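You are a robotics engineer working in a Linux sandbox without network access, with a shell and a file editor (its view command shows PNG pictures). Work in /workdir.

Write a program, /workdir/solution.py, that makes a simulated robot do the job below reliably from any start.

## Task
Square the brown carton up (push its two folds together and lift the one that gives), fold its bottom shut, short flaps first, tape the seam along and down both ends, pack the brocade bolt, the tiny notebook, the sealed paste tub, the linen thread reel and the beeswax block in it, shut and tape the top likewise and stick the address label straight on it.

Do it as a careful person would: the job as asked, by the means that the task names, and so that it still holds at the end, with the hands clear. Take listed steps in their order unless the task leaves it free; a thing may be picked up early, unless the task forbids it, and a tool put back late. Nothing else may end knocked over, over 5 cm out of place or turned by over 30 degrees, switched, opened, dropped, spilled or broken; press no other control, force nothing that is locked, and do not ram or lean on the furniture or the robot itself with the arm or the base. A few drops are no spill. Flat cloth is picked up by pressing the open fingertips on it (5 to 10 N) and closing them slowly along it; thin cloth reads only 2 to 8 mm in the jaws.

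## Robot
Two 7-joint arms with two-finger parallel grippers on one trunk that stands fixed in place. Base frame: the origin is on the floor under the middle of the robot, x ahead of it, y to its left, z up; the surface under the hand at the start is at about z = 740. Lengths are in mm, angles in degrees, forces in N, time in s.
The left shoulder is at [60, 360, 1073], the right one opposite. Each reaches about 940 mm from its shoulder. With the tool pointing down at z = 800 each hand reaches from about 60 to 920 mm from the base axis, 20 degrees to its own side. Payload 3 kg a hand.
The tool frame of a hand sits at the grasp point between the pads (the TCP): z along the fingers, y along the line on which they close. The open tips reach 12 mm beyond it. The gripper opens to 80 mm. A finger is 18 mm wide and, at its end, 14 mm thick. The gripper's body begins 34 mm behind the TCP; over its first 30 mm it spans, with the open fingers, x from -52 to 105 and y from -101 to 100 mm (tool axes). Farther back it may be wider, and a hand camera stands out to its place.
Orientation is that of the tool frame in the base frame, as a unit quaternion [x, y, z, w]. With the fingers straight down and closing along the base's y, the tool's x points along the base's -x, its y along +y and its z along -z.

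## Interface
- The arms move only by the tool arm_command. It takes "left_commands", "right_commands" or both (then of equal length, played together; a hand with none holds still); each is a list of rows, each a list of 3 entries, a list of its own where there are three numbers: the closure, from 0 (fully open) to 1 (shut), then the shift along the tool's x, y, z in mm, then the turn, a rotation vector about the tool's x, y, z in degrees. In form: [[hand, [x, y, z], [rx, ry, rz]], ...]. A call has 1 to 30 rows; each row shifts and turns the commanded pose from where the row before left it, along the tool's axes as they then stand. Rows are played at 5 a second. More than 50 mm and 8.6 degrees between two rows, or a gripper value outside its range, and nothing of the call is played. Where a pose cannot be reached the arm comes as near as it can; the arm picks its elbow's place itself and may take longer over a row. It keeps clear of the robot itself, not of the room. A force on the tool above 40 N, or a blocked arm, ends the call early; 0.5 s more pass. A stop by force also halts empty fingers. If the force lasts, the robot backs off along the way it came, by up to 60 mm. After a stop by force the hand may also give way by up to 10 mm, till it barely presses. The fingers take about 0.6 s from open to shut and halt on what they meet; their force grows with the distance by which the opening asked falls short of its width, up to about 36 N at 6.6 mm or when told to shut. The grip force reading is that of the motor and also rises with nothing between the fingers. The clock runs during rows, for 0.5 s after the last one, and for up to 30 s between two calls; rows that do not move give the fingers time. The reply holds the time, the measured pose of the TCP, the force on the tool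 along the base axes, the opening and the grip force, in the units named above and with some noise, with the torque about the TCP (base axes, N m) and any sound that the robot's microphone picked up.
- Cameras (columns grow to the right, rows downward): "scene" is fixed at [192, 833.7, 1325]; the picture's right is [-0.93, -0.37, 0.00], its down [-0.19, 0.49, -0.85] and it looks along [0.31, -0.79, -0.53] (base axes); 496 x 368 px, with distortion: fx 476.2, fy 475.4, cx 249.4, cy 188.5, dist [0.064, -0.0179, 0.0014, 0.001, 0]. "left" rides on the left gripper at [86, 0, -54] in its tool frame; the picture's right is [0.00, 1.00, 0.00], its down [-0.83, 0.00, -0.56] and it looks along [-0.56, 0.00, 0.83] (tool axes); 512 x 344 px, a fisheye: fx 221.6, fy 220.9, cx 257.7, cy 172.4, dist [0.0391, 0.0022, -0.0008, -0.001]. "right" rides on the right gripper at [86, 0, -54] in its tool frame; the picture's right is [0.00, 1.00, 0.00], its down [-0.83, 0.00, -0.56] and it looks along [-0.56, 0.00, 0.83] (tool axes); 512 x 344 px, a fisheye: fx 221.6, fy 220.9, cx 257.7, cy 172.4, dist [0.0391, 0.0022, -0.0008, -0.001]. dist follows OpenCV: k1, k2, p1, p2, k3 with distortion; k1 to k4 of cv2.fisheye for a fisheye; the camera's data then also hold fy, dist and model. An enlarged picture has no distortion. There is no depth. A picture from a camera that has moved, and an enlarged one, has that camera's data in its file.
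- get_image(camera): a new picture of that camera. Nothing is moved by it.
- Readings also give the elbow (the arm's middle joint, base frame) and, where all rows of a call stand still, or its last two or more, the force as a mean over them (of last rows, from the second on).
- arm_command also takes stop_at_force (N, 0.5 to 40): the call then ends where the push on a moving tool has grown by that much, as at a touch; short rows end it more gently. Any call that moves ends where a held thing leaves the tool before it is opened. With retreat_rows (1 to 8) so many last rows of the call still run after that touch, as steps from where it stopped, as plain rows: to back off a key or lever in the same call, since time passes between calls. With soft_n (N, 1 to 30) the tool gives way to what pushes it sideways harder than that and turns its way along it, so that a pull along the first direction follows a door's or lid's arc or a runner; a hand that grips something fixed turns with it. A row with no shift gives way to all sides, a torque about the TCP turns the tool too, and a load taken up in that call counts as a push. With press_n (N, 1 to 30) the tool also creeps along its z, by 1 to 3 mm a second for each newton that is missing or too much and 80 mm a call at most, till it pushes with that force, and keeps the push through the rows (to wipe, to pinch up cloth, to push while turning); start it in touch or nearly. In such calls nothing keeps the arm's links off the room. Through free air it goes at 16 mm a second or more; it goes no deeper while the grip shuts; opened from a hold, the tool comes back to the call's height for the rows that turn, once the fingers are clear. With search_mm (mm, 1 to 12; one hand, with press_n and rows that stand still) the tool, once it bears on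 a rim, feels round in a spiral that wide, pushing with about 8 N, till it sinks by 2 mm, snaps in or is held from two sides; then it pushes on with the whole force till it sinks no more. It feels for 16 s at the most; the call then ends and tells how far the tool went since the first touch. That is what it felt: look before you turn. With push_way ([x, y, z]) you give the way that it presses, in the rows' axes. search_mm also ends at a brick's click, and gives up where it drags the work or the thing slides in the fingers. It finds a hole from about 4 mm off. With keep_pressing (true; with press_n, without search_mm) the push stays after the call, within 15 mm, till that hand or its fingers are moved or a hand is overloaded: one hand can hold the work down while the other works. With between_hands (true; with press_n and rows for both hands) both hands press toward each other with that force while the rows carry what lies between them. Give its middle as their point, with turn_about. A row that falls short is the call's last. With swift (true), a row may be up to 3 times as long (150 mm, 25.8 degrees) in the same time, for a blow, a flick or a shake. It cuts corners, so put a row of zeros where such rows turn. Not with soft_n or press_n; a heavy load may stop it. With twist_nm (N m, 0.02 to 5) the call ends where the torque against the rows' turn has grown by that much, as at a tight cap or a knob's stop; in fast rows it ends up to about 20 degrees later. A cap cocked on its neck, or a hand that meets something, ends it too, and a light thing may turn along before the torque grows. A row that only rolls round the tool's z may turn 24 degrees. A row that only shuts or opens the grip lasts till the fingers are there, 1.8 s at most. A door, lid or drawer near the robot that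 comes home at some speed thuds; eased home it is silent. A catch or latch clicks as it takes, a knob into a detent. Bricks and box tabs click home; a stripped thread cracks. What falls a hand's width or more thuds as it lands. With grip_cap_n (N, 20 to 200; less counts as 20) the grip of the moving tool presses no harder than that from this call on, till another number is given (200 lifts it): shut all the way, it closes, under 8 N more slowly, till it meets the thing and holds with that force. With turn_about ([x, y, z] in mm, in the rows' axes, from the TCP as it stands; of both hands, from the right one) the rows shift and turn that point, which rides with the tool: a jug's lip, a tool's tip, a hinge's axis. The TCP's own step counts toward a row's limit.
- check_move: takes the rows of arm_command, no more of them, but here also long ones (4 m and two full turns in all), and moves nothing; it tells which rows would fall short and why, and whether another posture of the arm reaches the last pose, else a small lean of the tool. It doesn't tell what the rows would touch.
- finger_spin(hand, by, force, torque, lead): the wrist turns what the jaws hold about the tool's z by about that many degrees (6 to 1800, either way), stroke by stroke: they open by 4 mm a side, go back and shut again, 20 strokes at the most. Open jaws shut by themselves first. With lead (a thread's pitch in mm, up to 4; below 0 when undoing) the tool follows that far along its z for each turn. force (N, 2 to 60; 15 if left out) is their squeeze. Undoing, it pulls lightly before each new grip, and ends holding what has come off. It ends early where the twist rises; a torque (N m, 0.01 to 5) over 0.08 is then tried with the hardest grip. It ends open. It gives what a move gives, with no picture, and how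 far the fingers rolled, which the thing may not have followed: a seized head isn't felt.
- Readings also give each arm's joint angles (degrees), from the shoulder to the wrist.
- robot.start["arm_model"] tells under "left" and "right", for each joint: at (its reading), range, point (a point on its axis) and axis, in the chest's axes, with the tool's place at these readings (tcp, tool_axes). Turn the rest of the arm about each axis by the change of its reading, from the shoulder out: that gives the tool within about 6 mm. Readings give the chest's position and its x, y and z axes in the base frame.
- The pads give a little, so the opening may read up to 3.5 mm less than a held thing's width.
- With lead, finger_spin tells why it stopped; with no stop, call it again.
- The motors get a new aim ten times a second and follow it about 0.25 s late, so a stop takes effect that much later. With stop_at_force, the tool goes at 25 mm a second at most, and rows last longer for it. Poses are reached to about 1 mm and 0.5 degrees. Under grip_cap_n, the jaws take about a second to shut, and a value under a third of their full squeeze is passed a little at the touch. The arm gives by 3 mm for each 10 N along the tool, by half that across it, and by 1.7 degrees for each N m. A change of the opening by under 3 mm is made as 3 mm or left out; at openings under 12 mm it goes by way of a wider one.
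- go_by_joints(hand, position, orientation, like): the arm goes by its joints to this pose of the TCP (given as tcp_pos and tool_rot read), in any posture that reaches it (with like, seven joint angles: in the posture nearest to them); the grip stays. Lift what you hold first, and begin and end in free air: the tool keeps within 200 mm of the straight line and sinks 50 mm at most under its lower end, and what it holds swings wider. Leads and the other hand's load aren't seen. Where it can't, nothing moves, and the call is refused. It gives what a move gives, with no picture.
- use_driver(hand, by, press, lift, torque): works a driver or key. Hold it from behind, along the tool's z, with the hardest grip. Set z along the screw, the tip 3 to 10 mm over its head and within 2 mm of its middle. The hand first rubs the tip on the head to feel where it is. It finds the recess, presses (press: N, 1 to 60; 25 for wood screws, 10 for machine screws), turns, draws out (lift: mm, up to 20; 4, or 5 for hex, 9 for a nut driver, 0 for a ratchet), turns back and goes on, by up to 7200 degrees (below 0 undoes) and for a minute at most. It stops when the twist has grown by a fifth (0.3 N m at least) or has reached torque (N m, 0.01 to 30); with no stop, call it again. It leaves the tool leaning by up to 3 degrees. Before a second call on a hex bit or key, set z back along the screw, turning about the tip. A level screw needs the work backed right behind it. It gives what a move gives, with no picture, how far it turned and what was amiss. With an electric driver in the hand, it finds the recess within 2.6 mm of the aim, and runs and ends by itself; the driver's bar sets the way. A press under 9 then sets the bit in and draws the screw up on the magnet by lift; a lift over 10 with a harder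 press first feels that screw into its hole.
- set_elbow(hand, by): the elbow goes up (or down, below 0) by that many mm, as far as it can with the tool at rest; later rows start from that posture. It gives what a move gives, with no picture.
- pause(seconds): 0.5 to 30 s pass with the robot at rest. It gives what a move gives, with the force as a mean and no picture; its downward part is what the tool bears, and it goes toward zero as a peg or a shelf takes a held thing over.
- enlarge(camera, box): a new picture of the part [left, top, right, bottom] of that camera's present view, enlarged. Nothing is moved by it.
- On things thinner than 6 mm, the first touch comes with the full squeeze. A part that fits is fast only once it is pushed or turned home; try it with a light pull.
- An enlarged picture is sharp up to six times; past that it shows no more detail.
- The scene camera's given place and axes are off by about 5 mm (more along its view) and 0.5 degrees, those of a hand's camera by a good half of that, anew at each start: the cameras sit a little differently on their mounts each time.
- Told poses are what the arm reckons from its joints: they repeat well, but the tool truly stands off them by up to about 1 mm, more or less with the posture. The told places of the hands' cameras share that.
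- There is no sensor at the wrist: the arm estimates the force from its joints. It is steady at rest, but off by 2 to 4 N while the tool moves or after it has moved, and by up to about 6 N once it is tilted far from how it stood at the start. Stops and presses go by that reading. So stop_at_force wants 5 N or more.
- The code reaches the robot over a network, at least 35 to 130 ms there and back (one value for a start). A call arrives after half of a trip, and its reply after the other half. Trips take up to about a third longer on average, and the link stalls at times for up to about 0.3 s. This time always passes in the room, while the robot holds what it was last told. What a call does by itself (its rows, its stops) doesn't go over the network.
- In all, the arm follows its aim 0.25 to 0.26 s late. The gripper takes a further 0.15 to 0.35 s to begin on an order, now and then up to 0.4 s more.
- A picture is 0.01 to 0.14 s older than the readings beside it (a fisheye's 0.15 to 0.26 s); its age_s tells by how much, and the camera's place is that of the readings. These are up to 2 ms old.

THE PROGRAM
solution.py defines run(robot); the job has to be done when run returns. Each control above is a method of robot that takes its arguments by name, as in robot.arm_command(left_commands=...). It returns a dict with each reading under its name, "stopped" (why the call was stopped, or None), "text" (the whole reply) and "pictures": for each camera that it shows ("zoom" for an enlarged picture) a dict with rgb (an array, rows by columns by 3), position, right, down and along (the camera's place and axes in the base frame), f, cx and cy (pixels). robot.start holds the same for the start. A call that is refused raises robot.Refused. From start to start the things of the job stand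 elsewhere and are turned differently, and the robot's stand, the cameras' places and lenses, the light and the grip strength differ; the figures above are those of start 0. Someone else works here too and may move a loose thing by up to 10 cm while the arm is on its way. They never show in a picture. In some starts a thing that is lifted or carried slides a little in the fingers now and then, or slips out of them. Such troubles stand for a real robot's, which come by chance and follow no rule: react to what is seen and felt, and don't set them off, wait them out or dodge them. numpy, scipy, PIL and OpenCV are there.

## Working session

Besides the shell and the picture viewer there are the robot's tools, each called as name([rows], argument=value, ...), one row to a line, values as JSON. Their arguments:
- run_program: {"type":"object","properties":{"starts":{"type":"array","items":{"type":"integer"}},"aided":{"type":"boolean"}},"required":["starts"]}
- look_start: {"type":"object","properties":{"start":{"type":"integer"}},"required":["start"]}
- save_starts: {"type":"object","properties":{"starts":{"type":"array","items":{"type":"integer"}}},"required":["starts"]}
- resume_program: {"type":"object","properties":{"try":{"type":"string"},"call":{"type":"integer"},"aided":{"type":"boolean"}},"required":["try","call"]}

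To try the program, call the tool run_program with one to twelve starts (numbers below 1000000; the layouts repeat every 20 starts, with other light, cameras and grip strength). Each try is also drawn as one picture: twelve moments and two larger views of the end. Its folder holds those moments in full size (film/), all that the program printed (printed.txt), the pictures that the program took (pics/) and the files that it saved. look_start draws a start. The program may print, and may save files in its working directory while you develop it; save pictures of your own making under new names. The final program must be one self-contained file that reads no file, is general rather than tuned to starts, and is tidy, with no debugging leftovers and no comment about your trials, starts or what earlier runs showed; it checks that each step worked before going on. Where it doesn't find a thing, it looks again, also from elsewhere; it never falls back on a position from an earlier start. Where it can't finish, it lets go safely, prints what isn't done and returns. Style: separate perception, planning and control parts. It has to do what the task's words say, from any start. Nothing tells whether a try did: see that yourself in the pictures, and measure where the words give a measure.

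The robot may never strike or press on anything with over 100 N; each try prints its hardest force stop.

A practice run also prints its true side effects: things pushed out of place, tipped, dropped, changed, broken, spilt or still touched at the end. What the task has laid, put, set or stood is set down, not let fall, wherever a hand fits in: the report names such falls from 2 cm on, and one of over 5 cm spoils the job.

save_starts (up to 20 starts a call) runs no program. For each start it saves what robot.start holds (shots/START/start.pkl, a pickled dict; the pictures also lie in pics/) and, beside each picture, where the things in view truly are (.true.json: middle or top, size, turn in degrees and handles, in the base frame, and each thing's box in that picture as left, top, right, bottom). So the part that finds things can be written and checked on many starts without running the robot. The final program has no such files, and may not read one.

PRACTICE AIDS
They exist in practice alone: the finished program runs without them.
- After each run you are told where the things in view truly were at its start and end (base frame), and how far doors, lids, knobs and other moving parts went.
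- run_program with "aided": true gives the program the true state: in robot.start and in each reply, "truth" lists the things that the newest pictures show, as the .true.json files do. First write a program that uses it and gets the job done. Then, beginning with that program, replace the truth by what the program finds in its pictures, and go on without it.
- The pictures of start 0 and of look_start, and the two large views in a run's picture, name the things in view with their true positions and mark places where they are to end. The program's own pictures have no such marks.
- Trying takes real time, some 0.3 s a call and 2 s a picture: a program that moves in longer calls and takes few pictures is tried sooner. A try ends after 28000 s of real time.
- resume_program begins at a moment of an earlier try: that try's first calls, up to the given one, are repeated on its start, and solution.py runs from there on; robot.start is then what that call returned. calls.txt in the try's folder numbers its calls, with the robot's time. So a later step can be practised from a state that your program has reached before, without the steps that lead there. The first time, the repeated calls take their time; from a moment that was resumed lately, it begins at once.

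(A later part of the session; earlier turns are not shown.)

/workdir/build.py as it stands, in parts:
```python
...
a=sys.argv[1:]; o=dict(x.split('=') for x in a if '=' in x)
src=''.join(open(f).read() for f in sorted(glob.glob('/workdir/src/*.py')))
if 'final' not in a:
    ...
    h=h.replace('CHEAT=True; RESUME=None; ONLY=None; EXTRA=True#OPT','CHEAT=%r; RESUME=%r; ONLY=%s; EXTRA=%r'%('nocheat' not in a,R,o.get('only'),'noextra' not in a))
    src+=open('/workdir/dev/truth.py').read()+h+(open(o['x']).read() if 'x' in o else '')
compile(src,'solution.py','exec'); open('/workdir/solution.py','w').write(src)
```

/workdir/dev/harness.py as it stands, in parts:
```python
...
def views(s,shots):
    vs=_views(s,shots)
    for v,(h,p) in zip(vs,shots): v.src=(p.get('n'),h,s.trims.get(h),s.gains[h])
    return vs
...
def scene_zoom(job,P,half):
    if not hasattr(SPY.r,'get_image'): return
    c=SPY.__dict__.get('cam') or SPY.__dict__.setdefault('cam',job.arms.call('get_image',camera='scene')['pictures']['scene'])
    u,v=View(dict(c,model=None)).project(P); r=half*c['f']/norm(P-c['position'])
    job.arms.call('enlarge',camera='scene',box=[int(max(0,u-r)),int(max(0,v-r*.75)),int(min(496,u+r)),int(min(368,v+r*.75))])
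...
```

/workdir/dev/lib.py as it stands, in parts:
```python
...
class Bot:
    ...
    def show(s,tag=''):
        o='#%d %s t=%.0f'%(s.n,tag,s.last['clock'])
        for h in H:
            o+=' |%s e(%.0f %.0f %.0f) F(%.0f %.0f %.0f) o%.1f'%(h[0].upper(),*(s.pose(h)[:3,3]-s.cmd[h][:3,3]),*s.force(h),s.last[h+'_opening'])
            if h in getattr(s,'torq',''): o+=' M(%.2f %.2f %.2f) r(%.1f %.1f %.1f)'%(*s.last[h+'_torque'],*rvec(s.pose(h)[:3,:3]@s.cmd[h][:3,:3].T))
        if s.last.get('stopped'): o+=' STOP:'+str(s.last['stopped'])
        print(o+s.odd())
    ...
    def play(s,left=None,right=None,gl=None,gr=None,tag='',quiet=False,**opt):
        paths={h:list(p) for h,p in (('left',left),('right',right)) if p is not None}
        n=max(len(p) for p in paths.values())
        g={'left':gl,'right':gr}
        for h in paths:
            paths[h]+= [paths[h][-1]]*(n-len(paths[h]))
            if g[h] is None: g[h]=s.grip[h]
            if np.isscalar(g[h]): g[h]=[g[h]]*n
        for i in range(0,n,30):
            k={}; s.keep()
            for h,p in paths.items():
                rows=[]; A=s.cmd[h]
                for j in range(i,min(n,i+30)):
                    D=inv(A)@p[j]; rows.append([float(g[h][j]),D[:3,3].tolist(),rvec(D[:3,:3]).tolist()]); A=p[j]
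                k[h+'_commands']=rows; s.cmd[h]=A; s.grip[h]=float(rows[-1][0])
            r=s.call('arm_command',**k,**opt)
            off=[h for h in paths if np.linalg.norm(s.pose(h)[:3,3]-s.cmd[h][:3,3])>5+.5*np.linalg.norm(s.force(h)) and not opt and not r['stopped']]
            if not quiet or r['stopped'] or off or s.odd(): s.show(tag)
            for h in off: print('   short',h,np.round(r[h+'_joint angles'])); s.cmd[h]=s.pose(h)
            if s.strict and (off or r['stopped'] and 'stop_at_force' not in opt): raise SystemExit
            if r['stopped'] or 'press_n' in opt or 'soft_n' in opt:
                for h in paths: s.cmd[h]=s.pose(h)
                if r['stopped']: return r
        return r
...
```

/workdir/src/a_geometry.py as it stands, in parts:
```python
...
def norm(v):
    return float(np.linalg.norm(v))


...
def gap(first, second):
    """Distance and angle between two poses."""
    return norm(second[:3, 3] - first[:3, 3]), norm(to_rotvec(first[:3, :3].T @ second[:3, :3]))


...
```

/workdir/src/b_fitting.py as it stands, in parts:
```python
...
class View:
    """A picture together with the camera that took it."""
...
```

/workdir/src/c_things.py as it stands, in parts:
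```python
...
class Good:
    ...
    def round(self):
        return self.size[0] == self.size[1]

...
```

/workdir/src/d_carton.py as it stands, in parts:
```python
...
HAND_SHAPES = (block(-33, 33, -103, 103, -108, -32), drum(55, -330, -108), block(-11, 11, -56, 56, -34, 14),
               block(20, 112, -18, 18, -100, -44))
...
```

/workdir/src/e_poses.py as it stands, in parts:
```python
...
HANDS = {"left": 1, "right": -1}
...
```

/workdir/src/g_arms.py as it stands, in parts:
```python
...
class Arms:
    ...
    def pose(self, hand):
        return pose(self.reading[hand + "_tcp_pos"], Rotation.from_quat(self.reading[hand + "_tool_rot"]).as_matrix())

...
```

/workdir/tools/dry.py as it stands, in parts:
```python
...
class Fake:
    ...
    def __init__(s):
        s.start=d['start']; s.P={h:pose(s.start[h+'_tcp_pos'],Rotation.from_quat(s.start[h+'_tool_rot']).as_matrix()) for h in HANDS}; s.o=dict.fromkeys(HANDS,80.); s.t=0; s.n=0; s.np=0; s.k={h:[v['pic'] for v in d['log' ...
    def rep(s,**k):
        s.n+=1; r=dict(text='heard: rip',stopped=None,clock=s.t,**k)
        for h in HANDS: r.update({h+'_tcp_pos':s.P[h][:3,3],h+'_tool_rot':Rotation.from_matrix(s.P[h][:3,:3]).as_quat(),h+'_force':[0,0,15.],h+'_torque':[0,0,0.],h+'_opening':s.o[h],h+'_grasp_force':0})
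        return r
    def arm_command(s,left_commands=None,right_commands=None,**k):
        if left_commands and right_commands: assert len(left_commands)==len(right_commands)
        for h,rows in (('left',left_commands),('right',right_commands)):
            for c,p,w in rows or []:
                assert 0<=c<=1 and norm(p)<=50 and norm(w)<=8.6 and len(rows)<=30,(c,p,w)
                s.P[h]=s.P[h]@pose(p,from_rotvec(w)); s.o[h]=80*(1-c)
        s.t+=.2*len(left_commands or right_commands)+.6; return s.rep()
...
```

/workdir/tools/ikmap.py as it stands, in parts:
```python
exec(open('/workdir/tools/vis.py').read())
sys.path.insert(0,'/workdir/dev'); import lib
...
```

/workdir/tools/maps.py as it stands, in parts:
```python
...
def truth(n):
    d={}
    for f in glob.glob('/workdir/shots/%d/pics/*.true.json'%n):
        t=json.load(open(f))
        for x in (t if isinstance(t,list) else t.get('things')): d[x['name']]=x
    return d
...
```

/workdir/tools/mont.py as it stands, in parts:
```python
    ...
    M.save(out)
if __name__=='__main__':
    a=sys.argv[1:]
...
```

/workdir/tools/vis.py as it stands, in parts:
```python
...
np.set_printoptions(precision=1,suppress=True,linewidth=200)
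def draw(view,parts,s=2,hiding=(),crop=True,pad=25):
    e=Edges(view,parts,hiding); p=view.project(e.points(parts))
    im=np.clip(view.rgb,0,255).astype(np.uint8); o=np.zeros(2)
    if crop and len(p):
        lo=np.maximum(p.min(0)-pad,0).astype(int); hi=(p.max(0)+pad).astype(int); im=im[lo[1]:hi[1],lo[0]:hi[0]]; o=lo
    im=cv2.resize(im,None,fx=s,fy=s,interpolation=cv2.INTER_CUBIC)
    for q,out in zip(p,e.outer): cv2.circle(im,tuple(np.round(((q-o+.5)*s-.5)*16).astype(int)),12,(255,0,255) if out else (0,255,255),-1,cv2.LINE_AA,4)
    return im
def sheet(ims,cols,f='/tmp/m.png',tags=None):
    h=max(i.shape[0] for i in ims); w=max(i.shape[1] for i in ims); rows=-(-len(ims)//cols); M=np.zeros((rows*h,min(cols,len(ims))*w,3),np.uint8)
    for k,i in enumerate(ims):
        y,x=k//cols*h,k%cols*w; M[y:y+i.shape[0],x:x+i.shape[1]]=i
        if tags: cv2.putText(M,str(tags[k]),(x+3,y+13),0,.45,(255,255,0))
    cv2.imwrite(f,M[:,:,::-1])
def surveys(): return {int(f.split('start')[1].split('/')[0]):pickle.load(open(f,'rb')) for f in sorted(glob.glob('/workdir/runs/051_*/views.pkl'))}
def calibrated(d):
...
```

run_program(starts=[8,0,3,11,14,9], aided=true)

```text
start 8: the program ran to its end; ended at 573 s after 222 calls; force stops 0; side effects: kit carton back top is still touched; kit carton front top is still touched; picture: runs/053_start8/film.png
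truly, at the start (base frame, mm): brown carton middle [559.0, 103.0, 742.0], turned -85.0 degrees; brocade bolt middle [663.0, 420.0, 758.0], turned -89.0 degrees; brown carton inside top [514.0, 99.0, 818.0], turned -85.0 degrees; tiny notebook middle [707.0, 324.0, 755.0], turned -95.0 degrees; sealed paste tub middle [602.0, 326.0, 765.0], turned -91.0 degrees; linen thread reel middle [496.0, 323.0, 765.0], turned -91.0 degrees; beeswax block middle [523.0, 418.0, 756.0], turned -83.0 degrees; address label middle [614.0, -414.0, 821.0], turned -95.0 degrees; brown carton back bottom flap middle [482.0, -54.0, 751.0], turned to 0.0 degrees (shut 90.0, open 0.0); brown carton right bottom flap middle [489.0, -89.0, 744.0], turned to -0.0 degrees (shut 90.0, open 0.0); brown carton back wall middle [571.0, -47.0, 751.0], turned to 178.0 degrees (shut 90.0, open 0.0); goods board middle [597.0, 376.0, 743.0], turned -91.0 degrees; brown carton front bottom flap middle [470.0, 96.0, 742.0], turned to 0.0 degrees (shut 90.0, open 0.0); brown carton back top flap middle [659.0, -40.0, 751.0], turned to 0.0 degrees (shut 90.0, open 0.0); brown carton left bottom flap middle [471.0, 131.0, 748.0], turned to 0.0 degrees (shut 90.0, open 0.0); brown carton left wall middle [556.0, 138.0, 748.0], turned to 2.0 degrees (shut 90.0, open 0.0)
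truly, at the end (base frame, mm): brown carton middle [499.0, -44.0, 792.0], turned 172.0 degrees; sealed paste tub middle [508.0, 78.0, 763.0], turned -93.0 degrees; linen thread reel middle [507.0, 79.0, 801.0], turned -93.0 degrees; beeswax block middle [512.0, 15.0, 799.0], turned -98.0 degrees; address label middle [614.0, -414.0, 821.0], turned -95.0 degrees; brown carton right top flap middle [433.0, 44.0, 840.0], turned to 88.2 degrees (shut 90.0, open 0.0); brown carton back top flap middle [510.0, 92.0, 877.0], turned to 27.0 degrees (shut 90.0, open 0.0); brown carton front top flap middle [502.0, -20.0, 872.0], turned to 40.0 degrees (shut 90.0, open 0.0); brown carton right wall middle [395.0, 48.0, 792.0], turned to 87.5 degrees (shut 90.0, open 0.0); brown carton back wall middle [513.0, 109.0, 792.0], turned to 92.5 degrees (shut 90.0, open 0.0); brown carton right bottom flap middle [433.0, 44.0, 746.0], turned to 89.8 degrees (shut 90.0, open 0.0); brown carton left top flap middle [579.0, 21.0, 834.0], turned to 97.3 degrees (shut 90.0, open 0.0); brown carton back bottom flap middle [508.0, 71.0, 742.0], turned to 90.1 degrees (shut 90.0, open 0.0); brown carton left wall middle [616.0, 18.0, 792.0], turned to 87.5 degrees (shut 90.0, open 0.0); red tape gun middle [640.0, -263.0, 775.0], turned -4.0 degrees; goods board middle [597.0, 376.0, 743.0], turned -91.0 degrees
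truly, parts that move: brown carton back bottom flap turns from 90 (shut) to 0 (open) degrees: 0 at the start, -1.2 to 90.5 on the way, 90.1 at the end; brown carton right bottom flap turns from 90 (shut) to 0 (open) degrees: -0 at the start, -0 to 157 on the way, 89.8 at the end; brown carton back wall turns from 90 (shut) to 0 (open) degrees: 178 at the start, 45 to 178 on the way, 92.5 at the end; brown carton front bottom flap turns from 90 (shut) to 0 (open) degrees: 0 at the start, -1.3 to 90.3 on the way, 90.2 at the end; brown carton back top flap turns from 90 (shut) to 0 (open) degrees: 0 at the start, -151.4 to 90.3 on the way, 27 at the end; brown carton left bottom flap turns from 90 (shut) to 0 (open) degrees: 0 at the start, 0 to 152.1 on the way, 89.9 at the end; brown carton left wall turns from 90 (shut) to 0 (open) degrees: 2 at the start, 2 to 135 on the way, 87.5 at the end; brown carton front top flap turns from 90 (shut) to 0 (open) degrees: 0 at the start, -150.1 to 90.4 on the way, 40 at the end
Trouble while trying to tape its bottom: the left hand fell short
   (call 66)
Trouble while withdrawing the left hand: the left hand fell short
Trouble while trying to tape its top: the left hand fell short
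   (call 200)
Trouble while withdrawing the left hand: the left hand fell short
Trouble while trying to tape its top: the left hand fell short
   (call 209)
Trouble while withdrawing the left hand: the left hand fell short
Trouble while trying to tape its top: the left hand fell short
   (call 218)
Trouble while withdrawing the left hand: the left hand fell short
FAILED step 15 tape its top
clock 572 real 884

start 0: the program ran to its end; ended at 620 s after 239 calls; force stops 1, the hardest at 40 N; side effects: brocade bolt was let fall 2 cm into its place; picture: runs/053_start0/film.png
truly, at the start (base frame, mm): brown carton middle [465.0, 8.0, 742.0], turned -73.0 degrees; brocade bolt middle [570.0, 407.0, 758.0], turned -61.0 degrees; brown carton inside top [422.0, -4.0, 818.0], turned -73.0 degrees; tiny notebook middle [654.0, 343.0, 755.0], turned -67.0 degrees; sealed paste tub middle [560.0, 295.0, 765.0], turned -63.0 degrees; linen thread reel middle [470.0, 242.0, 765.0], turned -63.0 degrees; beeswax block middle [448.0, 338.0, 756.0], turned -55.0 degrees; address label middle [503.0, -558.0, 821.0], turned -89.0 degrees; brown carton back wall middle [508.0, -135.0, 751.0], turned to 178.0 degrees (shut 90.0, open 0.0); brown carton back top flap middle [593.0, -110.0, 751.0], turned to 0.0 degrees (shut 90.0, open 0.0); brown carton back bottom flap middle [423.0, -161.0, 751.0], turned to 0.0 degrees (shut 90.0, open 0.0); red tape gun middle [510.0, -405.0, 775.0], turned 1.0 degrees; goods board middle [533.0, 337.0, 743.0], turned -63.0 degrees; brown carton front top flap middle [550.0, 34.0, 742.0], turned to 0.0 degrees (shut 90.0, open 0.0); carton leaflet middle [843.0, -137.0, 873.0], turned -96.0 degrees; brown carton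 left wall middle [455.0, 42.0, 748.0], turned to 2.0 degrees (shut 90.0, open 0.0)
truly, at the end (base frame, mm): brown carton middle [466.0, -58.0, 792.0], turned 178.0 degrees; address label middle [503.0, -558.0, 821.0], turned -89.0 degrees; brown carton right top flap middle [391.0, 23.0, 839.0], turned to 90.8 degrees (shut 90.0, open 0.0); brown carton back top flap middle [463.0, 58.0, 843.0], turned to 90.3 degrees (shut 90.0, open 0.0); brown carton front top flap middle [467.0, -19.0, 843.0], turned to 90.4 degrees (shut 90.0, open 0.0); brown carton left top flap middle [538.0, 15.0, 837.0], turned to 93.3 degrees (shut 90.0, open 0.0); brown carton right wall middle [353.0, 23.0, 792.0], turned to 87.5 degrees (shut 90.0, open 0.0); brown carton back wall middle [464.0, 96.0, 792.0], turned to 92.5 degrees (shut 90.0, open 0.0); brown carton left wall middle [577.0, 16.0, 792.0], turned to 87.5 degrees (shut 90.0, open 0.0); brown carton back bottom flap middle [463.0, 58.0, 742.0], turned to 90.1 degrees (shut 90.0, open 0.0)
truly, parts that move: brown carton back wall turns from 90 (shut) to 0 (open) degrees: 178 at the start, 48.8 to 178 on the way, 92.5 at the end; brown carton back top flap turns from 90 (shut) to 0 (open) degrees: 0 at the start, -151.5 to 90.3 on the way, 90.3 at the end; brown carton back bottom flap turns from 90 (shut) to 0 (open) degrees: 0 at the start, 0 to 90.5 on the way, 90.1 at the end; brown carton front top flap turns from 90 (shut) to 0 (open) degrees: 0 at the start, -149 to 90.4 on the way, 90.4 at the end; brown carton left wall turns from 90 (shut) to 0 (open) degrees: 2 at the start, 2 to 98.1 on the way, 87.5 at the end; brown carton front bottom flap turns from 90 (shut) to 0 (open) degrees: 0 at the start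, -0.2 to 90.4 on the way, 90.1 at the end; brown carton left bottom flap turns from 90 (shut) to 0 (open) degrees: 0 at the start, 0 to 146 on the way, 89.8 at the end; brown carton left top flap turns from 90 (shut) to 0 (open) degrees: 0 at the start, 0 to 157.6 on the way, 93.3 at the end
Trouble while trying to pack the tiny notebook: the fingers met something on their way down
   (call 137)
Trouble while trying to tape its top: the left hand fell short
   (call 201)
Trouble while withdrawing the left hand: the left hand fell short
Trouble while trying to tape its top: no tape ran off the roll at the far end
   (call 223)
Trouble while trying to tape its top: stopped in row 7 (left hand): the force on the tool passed its limit at 40 N (the readings are from after the stop); the commanded pose is now the measured one
   (call 235)
FAILED step 15 tape its top
clock 620 real 1014

start 3: the program ran to its end; ended at 553 s after 217 calls; force stops 3, the hardest at 58 N; side effects: none; picture: runs/053_start3/film.png
truly, at the start (base frame, mm): brown carton middle [514.0, 154.0, 742.0], turned -93.0 degrees; brocade bolt middle [597.0, 565.0, 758.0], turned -66.0 degrees; brown carton inside top [470.0, 156.0, 818.0], turned -93.0 degrees; tiny notebook middle [674.0, 493.0, 755.0], turned -72.0 degrees; sealed paste tub middle [576.0, 454.0, 765.0], turned -68.0 degrees; linen thread reel middle [481.0, 410.0, 765.0], turned -68.0 degrees; beeswax block middle [469.0, 508.0, 756.0], turned -60.0 degrees; address label middle [494.0, -366.0, 821.0], turned -89.0 degrees; brown carton back top flap middle [596.0, 0.0, 751.0], turned to 0.0 degrees (shut 90.0, open 0.0); brown carton back wall middle [507.0, 4.0, 751.0], turned to 178.0 degrees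 (shut 90.0, open 0.0); brown carton front top flap middle [603.0, 149.0, 742.0], turned to 0.0 degrees (shut 90.0, open 0.0); brown carton back bottom flap middle [419.0, 8.0, 751.0], turned to 0.0 degrees (shut 90.0, open 0.0); brown carton left top flap middle [601.0, 185.0, 748.0], turned to 0.0 degrees (shut 90.0, open 0.0); carton leaflet middle [834.0, 72.0, 873.0], turned -95.0 degrees; brown carton left wall middle [516.0, 189.0, 748.0], turned to 2.0 degrees (shut 90.0, open 0.0); red tape gun middle [501.0, -212.0, 775.0], turned 1.0 degrees
truly, at the end (base frame, mm): brown carton middle [439.0, 71.0, 792.0], turned -179.0 degrees; sealed paste tub middle [433.0, 194.0, 763.0], turned -67.0 degrees; linen thread reel middle [434.0, 192.0, 801.0], turned -66.0 degrees; beeswax block middle [442.0, 133.0, 799.0], turned -89.0 degrees; address label middle [494.0, -366.0, 821.0], turned -89.0 degrees; brown carton front top flap middle [439.0, 83.0, 879.0], turned to 18.2 degrees (shut 90.0, open 0.0); brown carton back top flap middle [430.0, 211.0, 879.0], turned to 20.1 degrees (shut 90.0, open 0.0); brown carton right top flap middle [361.0, 147.0, 839.0], turned to 90.2 degrees (shut 90.0, open 0.0); brown carton left top flap middle [508.0, 148.0, 835.0], turned to 96.1 degrees (shut 90.0, open 0.0); brown carton back wall middle [429.0, 224.0, 792.0], turned to 92.5 degrees (shut 90.0, open 0.0); brown carton right wall middle [322.0, 145.0, 792.0], turned to 87.5 degrees (shut 90.0, open 0.0); brown carton left wall middle [546.0, 150.0, 792.0], turned to 87.5 degrees (shut 90.0, open 0.0); brown carton back bottom flap middle [430.0, 186.0, 742.0], turned to 90.2 degrees (shut 90.0, open 0.0); red tape gun middle [504.0, -212.0, 775.0], turned 1.0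 degrees; goods board middle [553.0, 499.0, 743.0], turned -68.0 degrees
truly, parts that move: brown carton back top flap turns from 90 (shut) to 0 (open) degrees: 0 at the start, -152.4 to 84.7 on the way, 20.1 at the end; brown carton back wall turns from 90 (shut) to 0 (open) degrees: 178 at the start, 49.1 to 178 on the way, 92.5 at the end; brown carton front top flap turns from 90 (shut) to 0 (open) degrees: 0 at the start, -151.6 to 78.7 on the way, 18.2 at the end; brown carton back bottom flap turns from 90 (shut) to 0 (open) degrees: 0 at the start, 0 to 90.6 on the way, 90.2 at the end; brown carton left top flap turns from 90 (shut) to 0 (open) degrees: 0 at the start, 0 to 161.9 on the way, 96.1 at the end; brown carton left wall turns from 90 (shut) to 0 (open) degrees: 2 at the start, 2 to 96.7 on the way, 87.5 at the end; brown carton left bottom flap turns from 90 (shut) to 0 (open) degrees: 0 at the start, 0 to 148.2 on the way, 89.9 at the end; brown carton front bottom flap turns from 90 (shut) to 0 (open) degrees: 0 at the start, 0 to 90.4 on the way, 90.3 at the end
Trouble while trying to pack the sealed paste tub: stopped in row 4 (left hand): the held thing left the tool; the commanded pose is now the measured one
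   (call 151)
Trouble while trying to fold its top shut: stopped in row 9 (left hand): the force on the tool passed its limit at 58 N (the readings are from after the stop); the commanded pose is now the measured one
   (call 198)
Trouble while trying to fold its top shut: stopped in row 11 (left hand): the force on the tool passed its limit at 40 N (the readings are from after the stop); the commanded pose is now the measured one
   (call 206)
Trouble while trying to fold its top shut: stopped in row 11 (left hand): the force on the tool passed its limit at 42 N (the readings are from after the stop); the commanded pose is now the measured one
   (call 214)
FAILED step 14 fold its top shut
clock 553 real 860

start 11: the program ran to its end; ended at 377 s after 145 calls; force stops 1, the hardest at 44 N; side effects: none; picture: runs/053_start11/film.png
truly, at the start (base frame, mm): brown carton middle [588.0, 204.0, 742.0], turned -86.0 degrees; brocade bolt middle [718.0, 521.0, 758.0], turned -95.0 degrees; brown carton inside top [543.0, 201.0, 818.0], turned -86.0 degrees; tiny notebook middle [751.0, 422.0, 755.0], turned -101.0 degrees; sealed paste tub middle [647.0, 435.0, 765.0], turned -97.0 degrees; linen thread reel middle [542.0, 443.0, 765.0], turned -97.0 degrees; beeswax block middle [579.0, 534.0, 756.0], turned -89.0 degrees; address label middle [661.0, -355.0, 821.0], turned -90.0 degrees; brown carton back bottom flap middle [508.0, 49.0, 751.0], turned to 0.0 degrees (shut 90.0, open 0.0); brown carton right bottom flap middle [515.0, 14.0, 744.0], turned to -0.0 degrees (shut 90.0, open 0.0); brown carton back wall middle [597.0, 54.0, 751.0], turned to 178.0 degrees (shut 90.0, open 0.0); brown carton front bottom flap middle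 [499.0, 198.0, 742.0], turned to 0.0 degrees (shut 90.0, open 0.0); brown carton left bottom flap middle [501.0, 233.0, 748.0], turned to 0.0 degrees (shut 90.0, open 0.0); brown carton back top flap middle [686.0, 60.0, 751.0], turned to 0.0 degrees (shut 90.0, open 0.0); brown carton left wall middle [585.0, 239.0, 748.0], turned to 2.0 degrees (shut 90.0, open 0.0); brown carton front top flap middle [676.0, 209.0, 742.0], turned to 0.0 degrees (shut 90.0, open 0.0)
truly, at the end (base frame, mm): brown carton middle [531.0, 30.0, 792.0], turned 177.0 degrees; brocade bolt middle [694.0, 541.0, 758.0], turned -95.0 degrees; brown carton inside top [536.0, 106.0, 748.0], turned 177.0 degrees; tiny notebook middle [751.0, 422.0, 755.0], turned -101.0 degrees; sealed paste tub middle [647.0, 435.0, 765.0], turned -97.0 degrees; linen thread reel middle [542.0, 443.0, 765.0], turned -97.0 degrees; beeswax block middle [579.0, 534.0, 756.0], turned -89.0 degrees; address label middle [661.0, -355.0, 821.0], turned -90.0 degrees; goods board middle [648.0, 485.0, 743.0], turned -97.0 degrees; brown carton right top flap middle [421.0, 113.0, 877.0], turned to 0.2 degrees (shut 90.0, open 0.0); brown carton back top flap middle [536.0, 222.0, 844.0], turned to -88.5 degrees (shut 90.0, open 0.0); brown carton front top flap middle [529.0, -8.0, 844.0], turned to -88.8 degrees (shut 90.0, open 0.0); brown carton left top flap middle [644.0, 100.0, 877.0], turned to 0.0 degrees (shut 90.0, open 0.0)
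truly, parts that move: brown carton back bottom flap turns from 90 (shut) to 0 (open) degrees: 0 at the start, 0 to 90.6 on the way, 90.3 at the end; brown carton right bottom flap turns from 90 (shut) to 0 (open) degrees: -0 at the start, -0 to 163.5 on the way, 93.8 at the end; brown carton back wall turns from 90 (shut) to 0 (open) degrees: 178 at the start, 48.9 to 178 on the way, 92.6 at the end; brown carton front bottom flap turns from 90 (shut) to 0 (open) degrees: 0 at the start, -0.3 to 90.3 on the way, 90.2 at the end; brown carton left bottom flap turns from 90 (shut) to 0 (open) degrees: 0 at the start, 0 to 148.9 on the way, 90.1 at the end; brown carton back top flap turns from 90 (shut) to 0 (open) degrees: 0 at the start, -150.5 to 2.3 on the way, -88.5 at the end; brown carton left wall turns from 90 (shut) to 0 (open) degrees: 2 at the start, 2 to 96.6 on the way, 87.4 at the end; brown carton front top flap turns from 90 (shut) to 0 (open) degrees: 0 at the start, -151 to 1.5 on the way, -88.8 at the end
Trouble while trying to tape its bottom: stopped in row 7 (left hand): the force on the tool passed its limit at 44 N (the readings are from after the stop); the commanded pose is now the measured one
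   (call 65)
Trouble while trying to pack the brocade bolt: the fingers met something on their way down
   (call 134)
Trouble while withdrawing the left hand: the left hand fell short
Trouble while trying to pack the brocade bolt: the left hand fell short
   (call 138)
Trouble while withdrawing the left hand: the left hand fell short
Trouble while trying to pack the brocade bolt: the left hand fell short
   (call 142)
Trouble while withdrawing the left hand: the left hand fell short
FAILED step 9 pack the brocade bolt
clock 377 real 597

start 14: the program ran to its end; ended at 274 s after 105 calls; force stops 2, the hardest at 52 N; side effects: kit carton back is still touched; picture: runs/053_start14/film.png
truly, at the start (base frame, mm): brown carton middle [612.0, 36.0, 742.0], turned -122.0 degrees; brocade bolt middle [586.0, 439.0, 758.0], turned -9.0 degrees; brown carton inside top [575.0, 60.0, 818.0], turned -122.0 degrees; tiny notebook middle [688.0, 465.0, 755.0], turned -15.0 degrees; sealed paste tub middle [667.0, 362.0, 765.0], turned -11.0 degrees; linen thread reel middle [651.0, 258.0, 765.0], turned -11.0 degrees; beeswax block middle [563.0, 301.0, 756.0], turned -3.0 degrees; address label middle [632.0, -477.0, 821.0], turned -87.0 degrees; brown carton back top flap middle [607.0, -138.0, 751.0], turned to 0.0 degrees (shut 90.0, open 0.0); brown carton left bottom flap middle [559.0, 111.0, 748.0], turned to 0.0 degrees (shut 90.0, open 0.0); red tape gun middle [634.0, -323.0, 775.0], turned 3.0 degrees; goods board middle [617.0, 367.0, 743.0], turned -11.0 degrees; brown carton front bottom flap middle [537.0, 83.0, 742.0], turned to 0.0 degrees (shut 90.0, open 0.0); brown carton back wall middle [532.0, -91.0, 751.0], turned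 to 178.0 degrees (shut 90.0, open 0.0); brown carton front top flap middle [687.0, -12.0, 742.0], turned to 0.0 degrees (shut 90.0, open 0.0); brown carton left wall middle [631.0, 65.0, 748.0], turned to 2.0 degrees (shut 90.0, open 0.0)
truly, at the end (base frame, mm): brown carton middle [584.0, -217.0, 775.0], turned -22.0 degrees; brocade bolt middle [586.0, 440.0, 758.0], turned -9.0 degrees; brown carton inside top [555.0, -291.0, 816.0], turned -22.0 degrees; tiny notebook middle [688.0, 465.0, 755.0], turned -15.0 degrees; sealed paste tub middle [667.0, 362.0, 765.0], turned -11.0 degrees; linen thread reel middle [652.0, 258.0, 765.0], turned -11.0 degrees; beeswax block middle [563.0, 301.0, 756.0], turned -3.0 degrees; address label middle [632.0, -477.0, 821.0], turned -87.0 degrees; brown carton back wall middle [559.0, -297.0, 904.0], turned to 92.4 degrees (shut 90.0, open 0.0); brown carton back bottom flap middle [539.0, -346.0, 840.0], turned to 40.8 degrees (shut 90.0, open 0.0); brown carton right bottom flap middle [625.0, -321.0, 816.0], turned to 91.1 degrees (shut 90.0, open 0.0); brown carton right wall middle [675.0, -299.0, 840.0], turned to 87.6 degrees (shut 90.0, open 0.0); brown carton back top flap middle [587.0, -227.0, 952.0], turned to 1.3 degrees (shut 90.0, open 0.0); red tape gun middle [538.0, -355.0, 775.0], turned -18.0 degrees; brown carton right top flap middle [701.0, -232.0, 885.0], turned to 1.1 degrees (shut 90.0, open 0.0); brown carton left bottom flap middle [488.0, -266.0, 813.0], turned to 88.2 degrees (shut 90.0, open 0.0)
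truly, parts that move: brown carton back top flap turns from 90 (shut) to 0 (open) degrees: 0 at the start, 0 to 1.6 on the way, 1.3 at the end; brown carton left bottom flap turns from 90 (shut) to 0 (open) degrees: 0 at the start, 0 to 152.3 on the way, 88.2 at the end; brown carton front bottom flap turns from 90 (shut) to 0 (open) degrees: 0 at the start, -0.2 to 90.4 on the way, 33 at the end; brown carton back wall turns from 90 (shut) to 0 (open) degrees: 178 at the start, 47.7 to 178 on the way, 92.4 at the end; brown carton front top flap turns from 90 (shut) to 0 (open) degrees: 0 at the start, 0 to 4 on the way, 4 at the end; brown carton left wall turns from 90 (shut) to 0 (open) degrees: 2 at the start, 2 to 97.4 on the way, 87.7 at the end; brown carton back bottom flap turns from 90 (shut) to 0 (open) degrees: 0 at the start, 0 to 90.5 on the way, 40.8 at the end; brown carton right bottom flap turns from 90 (shut) to 0 (open) degrees: -0 at the start, -0 to 157.3 on the way, 91.1 at the end
Trouble while trying to tape its bottom: no tape ran off the roll at the far end
   (call 76)
Trouble while withdrawing the right hand: stopped in row 15 (right hand): the held thing left the tool; the commanded pose is now the measured one
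  #82 carton in no known state, rms 55
  #85 carton in no known state, rms 55
  #88 carton in no known state, rms 54
Trouble while trying to tape its bottom: the carton is not to be seen in a known state
   (call 88)
Trouble while withdrawing the right hand: stopped in row 23 (right hand): the force on the tool passed its limit at 52 N (the readings are from after the stop); the commanded pose is now the measured one
  #94 carton in no known state, rms 54
  #97 carton in no known state, rms 54
  #100 carton in no known state, rms 55
Trouble while trying to tape its bottom: the carton is not to be seen in a known state
   (call 100)
Trouble while withdrawing the right hand: stopped in row 23 (right hand): the force on the tool passed its limit at 50 N (the readings are from after the stop); the commanded pose is now the measured one
FAILED step 5 tape its bottom
clock 273 real 455

start 9: the program ran to its end; ended at 91 s after 41 calls; force stops 0; side effects: none; picture: runs/053_start9/film.png
truly, at the start (base frame, mm): brown carton middle [670.0, 23.0, 742.0], turned -83.0 degrees; brocade bolt middle [714.0, 277.0, 758.0], turned 146.0 degrees; brown carton inside top [626.0, 17.0, 818.0], turned -83.0 degrees; tiny notebook middle [610.0, 296.0, 755.0], turned 140.0 degrees; sealed paste tub middle [672.0, 381.0, 765.0], turned 144.0 degrees; linen thread reel middle [729.0, 469.0, 765.0], turned 144.0 degrees; beeswax block middle [792.0, 394.0, 756.0], turned 152.0 degrees; address label middle [748.0, -477.0, 821.0], turned -93.0 degrees; brown carton back bottom flap middle [601.0, -137.0, 751.0], turned to 0.0 degrees (shut 90.0, open 0.0); brown carton front bottom flap middle [582.0, 12.0, 742.0], turned to 0.0 degrees (shut 90.0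, open 0.0); brown carton left bottom flap middle [582.0, 47.0, 748.0], turned to 0.0 degrees (shut 90.0, open 0.0); brown carton right bottom flap middle [609.0, -171.0, 744.0], turned to -0.0 degrees (shut 90.0, open 0.0); brown carton back wall middle [689.0, -126.0, 751.0], turned to 178.0 degrees (shut 90.0, open 0.0); brown carton left wall middle [666.0, 58.0, 748.0], turned to 2.0 degrees (shut 90.0, open 0.0); brown carton right wall middle [693.0, -161.0, 744.0], turned to 2.0 degrees (shut 90.0, open 0.0); goods board middle [715.0, 356.0, 743.0], turned 144.0 degrees
truly, at the end (base frame, mm): brown carton middle [668.0, 37.0, 742.0], turned -83.0 degrees; brocade bolt middle [715.0, 280.0, 758.0], turned 145.0 degrees; tiny notebook middle [610.0, 296.0, 755.0], turned 140.0 degrees; sealed paste tub middle [672.0, 382.0, 765.0], turned 144.0 degrees; linen thread reel middle [729.0, 470.0, 765.0], turned 144.0 degrees; beeswax block middle [792.0, 394.0, 756.0], turned 152.0 degrees; address label middle [748.0, -477.0, 821.0], turned -93.0 degrees; brown carton back top flap middle [757.0, 40.0, 895.0], turned to 0.0 degrees (shut 90.0, open 0.0); brown carton back wall middle [669.0, 29.0, 895.0], turned to 93.1 degrees (shut 90.0, open 0.0); brown carton back bottom flap middle [581.0, 17.0, 895.0], turned to 0.0 degrees (shut 90.0, open 0.0); brown carton left top flap middle [738.0, 155.0, 819.0], turned to 0.0 degrees (shut 90.0, open 0.0); brown carton left wall middle [654.0, 144.0, 819.0], turned to 86.9 degrees (shut 90.0, open 0.0); brown carton right bottom flap middle [599.0, -89.0, 818.0], turned to -0.0 degrees (shut 90.0, open 0.0); brown carton left bottom flap middle [570.0, 133.0, 819.0], turned to 0.0 degrees (shut 90.0, open 0.0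); brown carton right wall middle [683.0, -78.0, 819.0], turned to 86.9 degrees (shut 90.0, open 0.0); brown carton right top flap middle [767.0, -67.0, 818.0], turned to -0.0 degrees (shut 90.0, open 0.0)
truly, parts that move: brown carton back bottom flap turns from 90 (shut) to 0 (open) degrees: 0 at the start, 0 to 0 on the way, 0 at the end; brown carton front bottom flap turns from 90 (shut) to 0 (open) degrees: 0 at the start, 0 to 0.6 on the way, 0.6 at the end; brown carton left bottom flap turns from 90 (shut) to 0 (open) degrees: 0 at the start, 0 to 0 on the way, 0 at the end; brown carton right bottom flap turns from 90 (shut) to 0 (open) degrees: -0 at the start, -0 to -0 on the way, -0 at the end; brown carton back wall turns from 90 (shut) to 0 (open) degrees: 178 at the start, 47.2 to 178 on the way, 93.1 at the end; brown carton left wall turns from 90 (shut) to 0 (open) degrees: 2 at the start, 2 to 95.8 on the way, 86.9 at the end; brown carton right wall turns from 90 (shut) to 0 (open) degrees: 2 at the start, 2 to 132.8 on the way, 86.9 at the end; brown carton left top flap turns from 90 (shut) to 0 (open) degrees: 0 at the start, 0 to 0 on the way, 0 at the end
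Trouble while trying to square the carton up: the left hand fell short
   (call 30)
Trouble while withdrawing the left hand: the left hand fell short
Trouble while trying to square the carton up: the left and right hand fell short
   (call 34)
Trouble while withdrawing the left hand: the left hand fell short
Trouble while trying to square the carton up: the left hand fell short
   (call 38)
Trouble while withdrawing the left hand: the left hand fell short
FAILED step 1 square the carton up
clock 91 real 137
```

```bash
cd /workdir; cat > tools/lg.py <<'E'
"""log tools: exec(open('tools/lg.py').read()) or python3 tools/lg.py RUN FIRST LAST"""
import sys,pickle,glob,time
exec(''.join(open(f).read() for f in sorted(glob.glob('/workdir/src/*.py'))))
exec(open('/workdir/dev/truth.py').read())
_v=open('/workdir/tools/vis.py').read(); exec(_v[_v.index('def draw'):_v.index('def surveys')])
def load(r): return pickle.load(open(sorted(glob.glob('/workdir/runs/%s/log.pkl'%r))[0],'rb'))
def runs(pat): return [f.split('/')[-2] for f in sorted(glob.glob('/workdir/runs/%s/log.pkl'%pat))]
def calls(d): return {e['n']:e for e in d['log'] if e['kind']=='call'}
def picture(d,n):
    p=dict(list(calls(d)[n]['pics'].values())[0]); p['rgb']=cv2.imdecode(np.frombuffer(p['rgb'],np.uint8),1); return p
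def views_of(d,e): return [View(picture(d,n),t,g) for n,h,t,g in e['views']]
def hiding_of(e): return [(s,f) for f in e['hands'] for s in HAND_SHAPES]
def P(r,h): return pose(r[h+'_tcp_pos'],Rotation.from_quat(r[h+'_tool_rot']).as_matrix())
def I(v): return ' '.join('%d'%round(x) for x in v)
def show(d,a,b,hands=HANDS,joints=True,torque=False):
    for e in d['log']:
        if not a<=e['n']<=b: continue
        if e['kind']=='say': print('   ',e['text'])
        if e['kind']=='call' and e['name'] not in('get_image','enlarge'):
            r=e['r']; o='#%d t%.0f'%(e['n'],r['clock'])
            for h in hands:
                if h+'_commands' not in e['rows'] and e['name']=='arm_command': continue
                o+=' |%s %s'%(h[0].upper(),I(r[h+'_tcp_pos']))
                if h in e.get('aim',{}): o+=' e(%s;%.0f)'%(I(P(r,h)[:3,3]-e['aim'][h][:3,3]),gap(P(r,h),e['aim'][h])[1])
                o+=' F(%s) o%.1f'%(I(r[h+'_force']),r[h+'_opening'])
                if torque: o+=' M(%.2f %.2f %.2f)'%tuple(r[h+'_torque'])
                if joints: o+=' q[%s]'%I(r[h+'_joint angles'])
            print(o,' / '.join(e['heard'])[:110])
def pics(d,ns,cols=3,s=1):
    sheet([cv2.resize(picture(d,n)['rgb'],None,fx=s,fy=s,interpolation=cv2.INTER_AREA if s<1 else cv2.INTER_CUBIC) for n in ns],cols,tags=ns)
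if __name__=='__main__' and len(sys.argv)>3 and sys.argv[0].endswith('lg.py'):
    f=''.join(sys.argv[4:]); show(load(sys.argv[1]),int(sys.argv[2]),int(sys.argv[3]),[h for h in HANDS if h[0] in f] or HANDS,'q' in f,'m' in f)
E
ls -la runs/053_start8/; python3 tools/lg.py 053_start9 18 34 q; python3 - <<'E'
import pickle,numpy as np
d=pickle.load(open('/workdir/runs/051_start100/views.pkl','rb')); print(d['start']['arm_model']['left']['range'],d['start']['arm_model']['right']['range'])
E
python3 tools/lg.py 053_start8 60 72 lq; python3 tools/lg.py 053_start8 195 203 lq
```

```text
total 16732
drwxr-xr-x  4 agent agent     4096 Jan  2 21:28 .
drwxr-xr-x 85 agent agent     4096 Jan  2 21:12 ..
-rw-r--r--  1 agent agent     5025 Jan  1  1970 calls.txt
drwxr-xr-x  2 agent agent     4096 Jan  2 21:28 film
-rw-r--r--  1 agent agent  1450803 Jan  1  1970 film.png
-rw-r--r--  1 agent agent 15557825 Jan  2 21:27 log.pkl
drwxr-xr-x  2 agent agent     4096 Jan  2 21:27 pics
-rw-r--r--  1 agent agent      621 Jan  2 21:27 printed.txt
-rw-r--r--  1 agent agent    90069 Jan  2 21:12 solution.py
#18 t44 |L 655 155 882 e(0 0 0;0) F(0 -1 1) o0.0 q[-4 30 24 109 -17 44 -53] |R 707 -258 885 e(0 1 0;0) F(0 1 1) o0.0 q[9 31 1 103 -5 46 -84] 
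#21 t47 |L 657 145 753 e(1 1 0;0) F(0 0 0) o0.0 q[2 46 18 105 -24 34 -48] |R 704 -246 758 e(0 0 0;0) F(2 0 4) o0.0 q[11 45 0 100 -5 35 -83] 
#22 t51 |L 657 142 753 e(1 5 0;0) F(-1 9 1) o0.0 q[2 46 18 104 -24 34 -48] |R 700 -214 846 e(1 -4 2;0) F(0 -8 4) o0.0 q[13 36 1 102 -5 42 -80] 
#23 t53 |L 657 142 753 e(0 0 0;0) F(0 0 1) o0.0 q[2 46 18 104 -24 34 -48] |R 704 -248 784 e(0 0 0;0) F(0 2 2) o0.0 q[10 42 1 102 -6 36 -82] 
#24 t57 |L 657 142 753 e(0 1 0;0) F(0 0 1) o0.0 q[2 46 18 104 -24 34 -48] |R 698 -200 786 e(0 0 0;0) F(1 2 1) o79.9 q[18 43 -6 101 26 38 -15] 
#25 t61 |L 651 206 769 e(2 7 2;2) F(-4 12 4) o0.0 q[-6 41 20 112 -22 30 -54] |R 679 -27 901 e(2 -6 5;1) F(-1 -10 9) o79.9 q[32 36 -6 93 19 48 8] 
#26 t64 |L 630 352 990 e(0 1 0;0) F(0 -1 0) o0.0 q[-24 10 26 120 -6 51 -78] 
#27 t71 |R 667 49 863 e(-1 0 0;0) F(2 1 0) o79.9 q[35 44 -4 86 19 46 13] 
#28 t73 |R 667 49 863 e(-1 0 0;0) F(1 1 0) o79.9 q[35 44 -4 86 19 46 13] 
#29 t76 |R 686 -107 958 e(0 0 0;0) F(-1 1 0) o79.9 q[27 28 -8 98 20 53 1] 
#30 t80 |L 768 166 1138 e(-6 7 -4;2) F(1 -1 -1) o0.0 q[2 54 30 28 -10 105 -104] |R 572 -131 1138 e(2 0 -3;1) F(0 2 1) o79.9 q[27 -7 -5 120 10 54 -37] 
    withdraw
#32 t81 |L 768 168 1141 e(-5 -6 -31;0) F(0 -2 0) o0.0 q[2 54 30 27 -10 105 -104] 
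#33 t82 |R 567 -138 1173 e(2 1 -2;1) F(-1 1 1) o79.9 q[27 -9 -5 118 9 59 -36] 
#34 t83 |L 767 168 1140 e(-6 8 -1;2) F(-1 0 0) o0.0 q[2 54 30 28 -9 105 -104] |R 569 -136 1161 e(-1 -5 20;1) F(-1 1 1) o79.9 q[27 -9 -5 119 9 57 -36] 
    withdraw
[[-164.0, 164.0], [-99.0, 99.0], [-164.0, 164.0], [6.0, 174.0], [-164.0, 164.0], [-33.0, 179.0], [-209.0, 119.0]] [[-164.0, 164.0], [-99.0, 99.0], [-164.0, 164.0], [6.0, 174.0], [-164.0, 164.0], [-33.0, 179.0], [-209.0, 119.0]]
#60 t158 |L 517 168 1054 e(0 0 0;0) F(1 0 0) o79.9 q[-9 -11 26 134 30 54 -93] 
#61 t161 |L 614 190 1149 e(-1 0 0;0) F(1 0 1) o79.9 q[-10 8 23 97 15 83 -115] 
    STEP 5 tape its bottom
#64 t167 |L 443 214 1080 e(-1 0 0;0) F(0 0 1) o79.9 q[-19 -30 36 142 19 65 3] 
#65 t171 
#66 t175 |L 439 56 955 e(-1 2 32;0) F(0 1 2) o79.9 q[-22 -2 61 138 2 42 36] 
    withdraw
#68 t176 |L 439 56 955 e(0 0 -105;0) F(0 1 2) o79.9 q[-22 -2 61 138 2 42 36] 
#69 t178 
#70 t184 |L 616 196 1148 e(1 0 -1;0) F(0 0 2) o79.9 q[-20 10 32 96 14 84 -115] 
#195 t506 |L 604 194 1139 e(1 1 0;0) F(0 1 1) o79.9 q[-56 14 75 102 0 78 -106] 
    STEP 15 tape its top
#198 t513 |L 433 213 1009 e(1 1 2;0) F(-1 0 2) o79.9 q[-52 -57 67 146 53 74 -22] 
#199 t517 
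#200 t520 |L 424 58 895 e(0 6 47;0) F(-1 2 2) o79.9 q[-55 -58 93 136 69 66 -8] 
    withdraw
#202 t522 |L 424 59 910 e(0 0 -150;0) F(0 0 0) o79.9 q[-54 -58 91 137 67 66 -8] 
#203 t525 
```

```bash
cd /workdir; python3 - <<'E'
exec(open('tools/lg.py').read())
d=load('053_start8'); show(d,64,66,['right']); show(d,198,200,['right'])
c=calls(d)
for n in (61,64,66,198,200): print(n,c[n]['r']['left_elbow'],c[n]['r']['right_elbow'])
d0=load('053_start0'); show(d0,198,201); 
ims=[picture(d,67)['rgb'],picture(d,201)['rgb'],picture(d0,202)['rgb']]
sheet(ims,3)
E
```

```text
#64 t167 |R 591 -76 1056 e(0 1 1;0) F(0 -1 0) o0.0 q[27 6 -4 118 31 50 -174] 
#65 t171 |R 594 -5 933 e(1 2 12;0) F(-2 3 20) o0.0 q[29 21 2 115 37 35 -176] 
#66 t175 
    withdraw
#198 t513 |R 573 -80 983 e(0 1 3;0) F(0 1 0) o0.0 q[22 8 3 125 35 39 -178] 
#199 t517 |R 577 -6 859 e(0 5 12;1) F(-3 5 17) o0.0 q[24 28 10 118 41 25 -182] 
#200 t520 
    withdraw
61 [186.0, 349.9, 1373.9] [-49.2, -368.1, 1381.2]
64 [-21.8, 280.9, 1379.0] [163.0, -314.1, 1379.0]
66 [117.2, 305.0, 1390.0] [225.1, -265.1, 1338.0]
198 [-32.8, 117.9, 1272.1] [176.0, -309.0, 1374.0]
200 [-30.1, 91.0, 1235.0] [253.7, -259.9, 1315.0]
    STEP 15 tape its top
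#199 t517 |L 386 185 1006 e(0 0 0;0) F(1 0 1) o79.7 q[-33 -50 59 152 46 68 -7] |R 544 -100 982 e(1 0 2;0) F(-1 -1 1) o0.0 q[76 6 -53 130 43 44 -188] 
#200 t520 |R 544 -27 859 e(2 4 12;1) F(-3 3 21) o0.0 q[70 30 -40 122 71 41 -202] 
#201 t524 |L 388 36 905 e(0 11 57;0) F(0 2 0) o79.7 q[-47 -42 93 140 57 54 6] 
    withdraw
```

View /tmp/m.png

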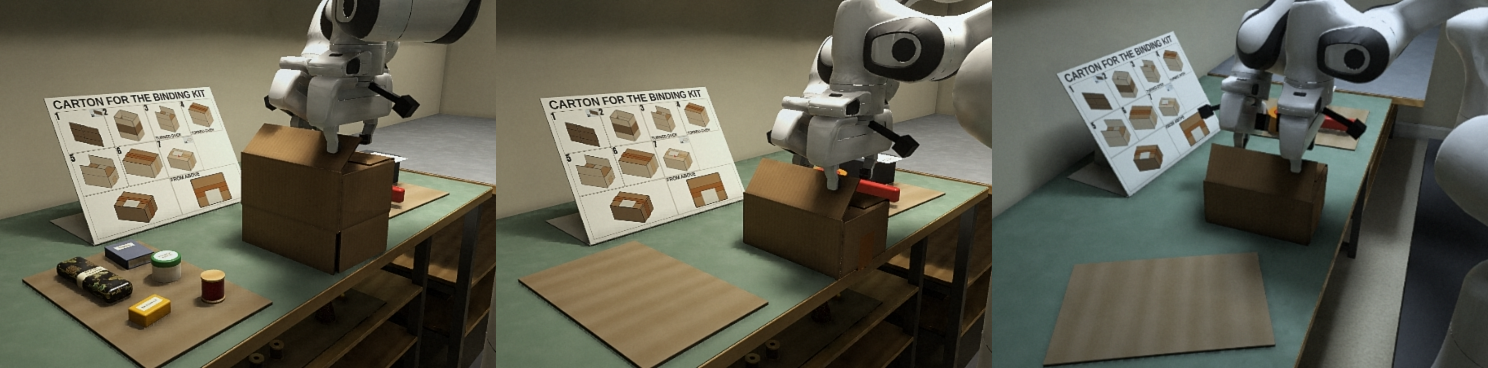

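```bash
cd /workdir; python3 - <<'E'
exec(open('tools/lg.py').read())
d=load('053_start11'); show(d,63,66,joints=False); show(d,129,138,['left'])
def track(d,names):
    last={}
    for n,e in calls(d).items():
        for t in e['truth']:
            if any(k in t['name'] for k in names) and 'centre' in t:
                c=np.array(t['centre'])
                if t['name'] in last and norm(c-last[t['name']][1])>8: print('  moved',t['name'],last[t['name']][0],I(last[t['name']][1]),'->',n,I(c),t['yaw'],t['tilt'])
                last[t['name']]=(n,c)
track(d,['bolt'])
d0=load('053_start0'); show(d0,132,138,['left'],False); track(d0,['notebook'])
d3=load('053_start3'); show(d3,147,162,['left'],False); track(d3,['tub'])
for r in runs('053*'):
    D=load(r); print(r,[I(e['true'][1]['values'][4:]) for e in D['log'] if e['kind']=='carton' and e['true'] and 10<e['true'][1]['values'][4]<80])
sheet([picture(d,66)['rgb'],picture(d,135)['rgb'],picture(d0,138)['rgb'],picture(d3,152)['rgb'],picture(d3,199)['rgb'],picture(load('053_start14'),77)['rgb']],3)
E
```

```text
    STEP 5 tape its bottom
#64 t170 |L 471 110 1000 e(1 -1 0;0) F(0 -2 1) o79.9 |R 605 -60 1148 e(0 -1 -1;0) F(1 1 -1) o79.9 
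#65 t173 |L 473 109 938 e(2 -2 16;0) F(1 -1 6) o79.9 
    withdraw
    STEP 9 pack the brocade bolt
#131 t362 |L 772 516 860 e(0 1 -1;0) F(-1 -2 3) o72.1 q[-13 61 4 51 -9 84 -14] 
#133 t364 |L 774 517 795 e(0 1 -1;0) F(1 -2 2) o72.1 q[-13 68 4 48 -9 80 -14] 
#134 t366 |L 775 517 781 e(1 1 10;0) F(0 0 3) o72.1 q[-13 70 4 47 -9 80 -14] 
    withdraw
#136 t368 |L 783 516 948 e(-2 0 -112;0) F(-1 0 1) o72.1 q[-12 68 4 26 -8 103 -16] 
#137 t370 
#138 t371 |L 780 516 958 e(6 0 97;0) F(0 -1 0) o72.1 q[-10 64 -3 32 -3 100 -17] 
    withdraw
  moved brocade bolt 132 718 521 758 -> 133 695 541 758 -95.0 0
#132 t356 |L 510 11 1009 e(0 2 -1;0) F(0 0 -1) o52.8 
    STEP 10 pack the tiny notebook
#134 t361 |L 650 345 856 e(-1 2 -1;0) F(0 1 1) o79.7 
#136 t363 |L 651 345 791 e(-2 1 -1;0) F(0 0 0) o79.7 
#137 t364 |L 652 346 776 e(-1 2 9;0) F(1 1 0) o79.7 
    withdraw
  moved tiny notebook 135 654 343 755 -> 136 591 392 755 -67.0 0
  moved tiny notebook 147 591 392 755 -> 148 471 10 831 -90.0 0
  moved tiny notebook 148 471 10 831 -> 149 472 10 801 -90.0 0
  moved tiny notebook 149 472 10 801 -> 150 472 10 780 -90.0 0
#148 t395 |L 579 451 806 e(0 -1 -1;0) F(0 1 -1) o74.2 
#149 t397 |L 579 451 781 e(1 -2 -1;0) F(0 1 -1) o74.2 
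#150 t399 |L 579 451 781 e(1 -2 -1;0) F(0 1 -2) o47.5 
#151 t401 |L 578 451 903 e(142 273 90;2) F(0 2 -3) o27.4 
    withdraw
#153 t402 |L 579 451 904 e(0 0 0;0) F(1 2 -3) o37.4 
#154 t405 |L 578 442 1060 e(0 0 0;0) F(1 0 -3) o37.4 
#155 t406 
#156 t410 |L 537 499 1011 e(0 0 1;0) F(0 0 -2) o37.4 
#158 t416 |L 584 454 872 e(0 0 0;0) F(-1 3 -1) o74.4 
#160 t417 |L 584 452 807 e(0 0 0;0) F(-1 1 -2) o74.4 
#161 t419 |L 584 452 782 e(0 -1 0;0) F(0 3 0) o74.4 
#162 t421 |L 584 452 782 e(0 0 0;0) F(0 2 0) o47.3 
  moved sealed paste tub 162 583 454 765 -> 163 436 181 795 -67.0 0
  moved sealed paste tub 163 436 181 795 -> 164 437 181 765 -67.0 0
053_start0 ['46 97 52 89', '27 93 27 90', '31 93 27 90']
053_start11 ['45 97 52 91', '47 97 52 90']
053_start14 ['47 97 51 96', '42 97 90 96', '42 97 90 96', '42 97 90 96', '41 97 90 96', '41 97 90 96']
053_start3 ['39 98 52 96', '14 96 16 90', '17 96 18 90']
053_start8 ['41 93 51 90', '52 93 51 90', '21 98 27 88', '29 97 27 88', '31 97 27 88']
053_start9 []
```

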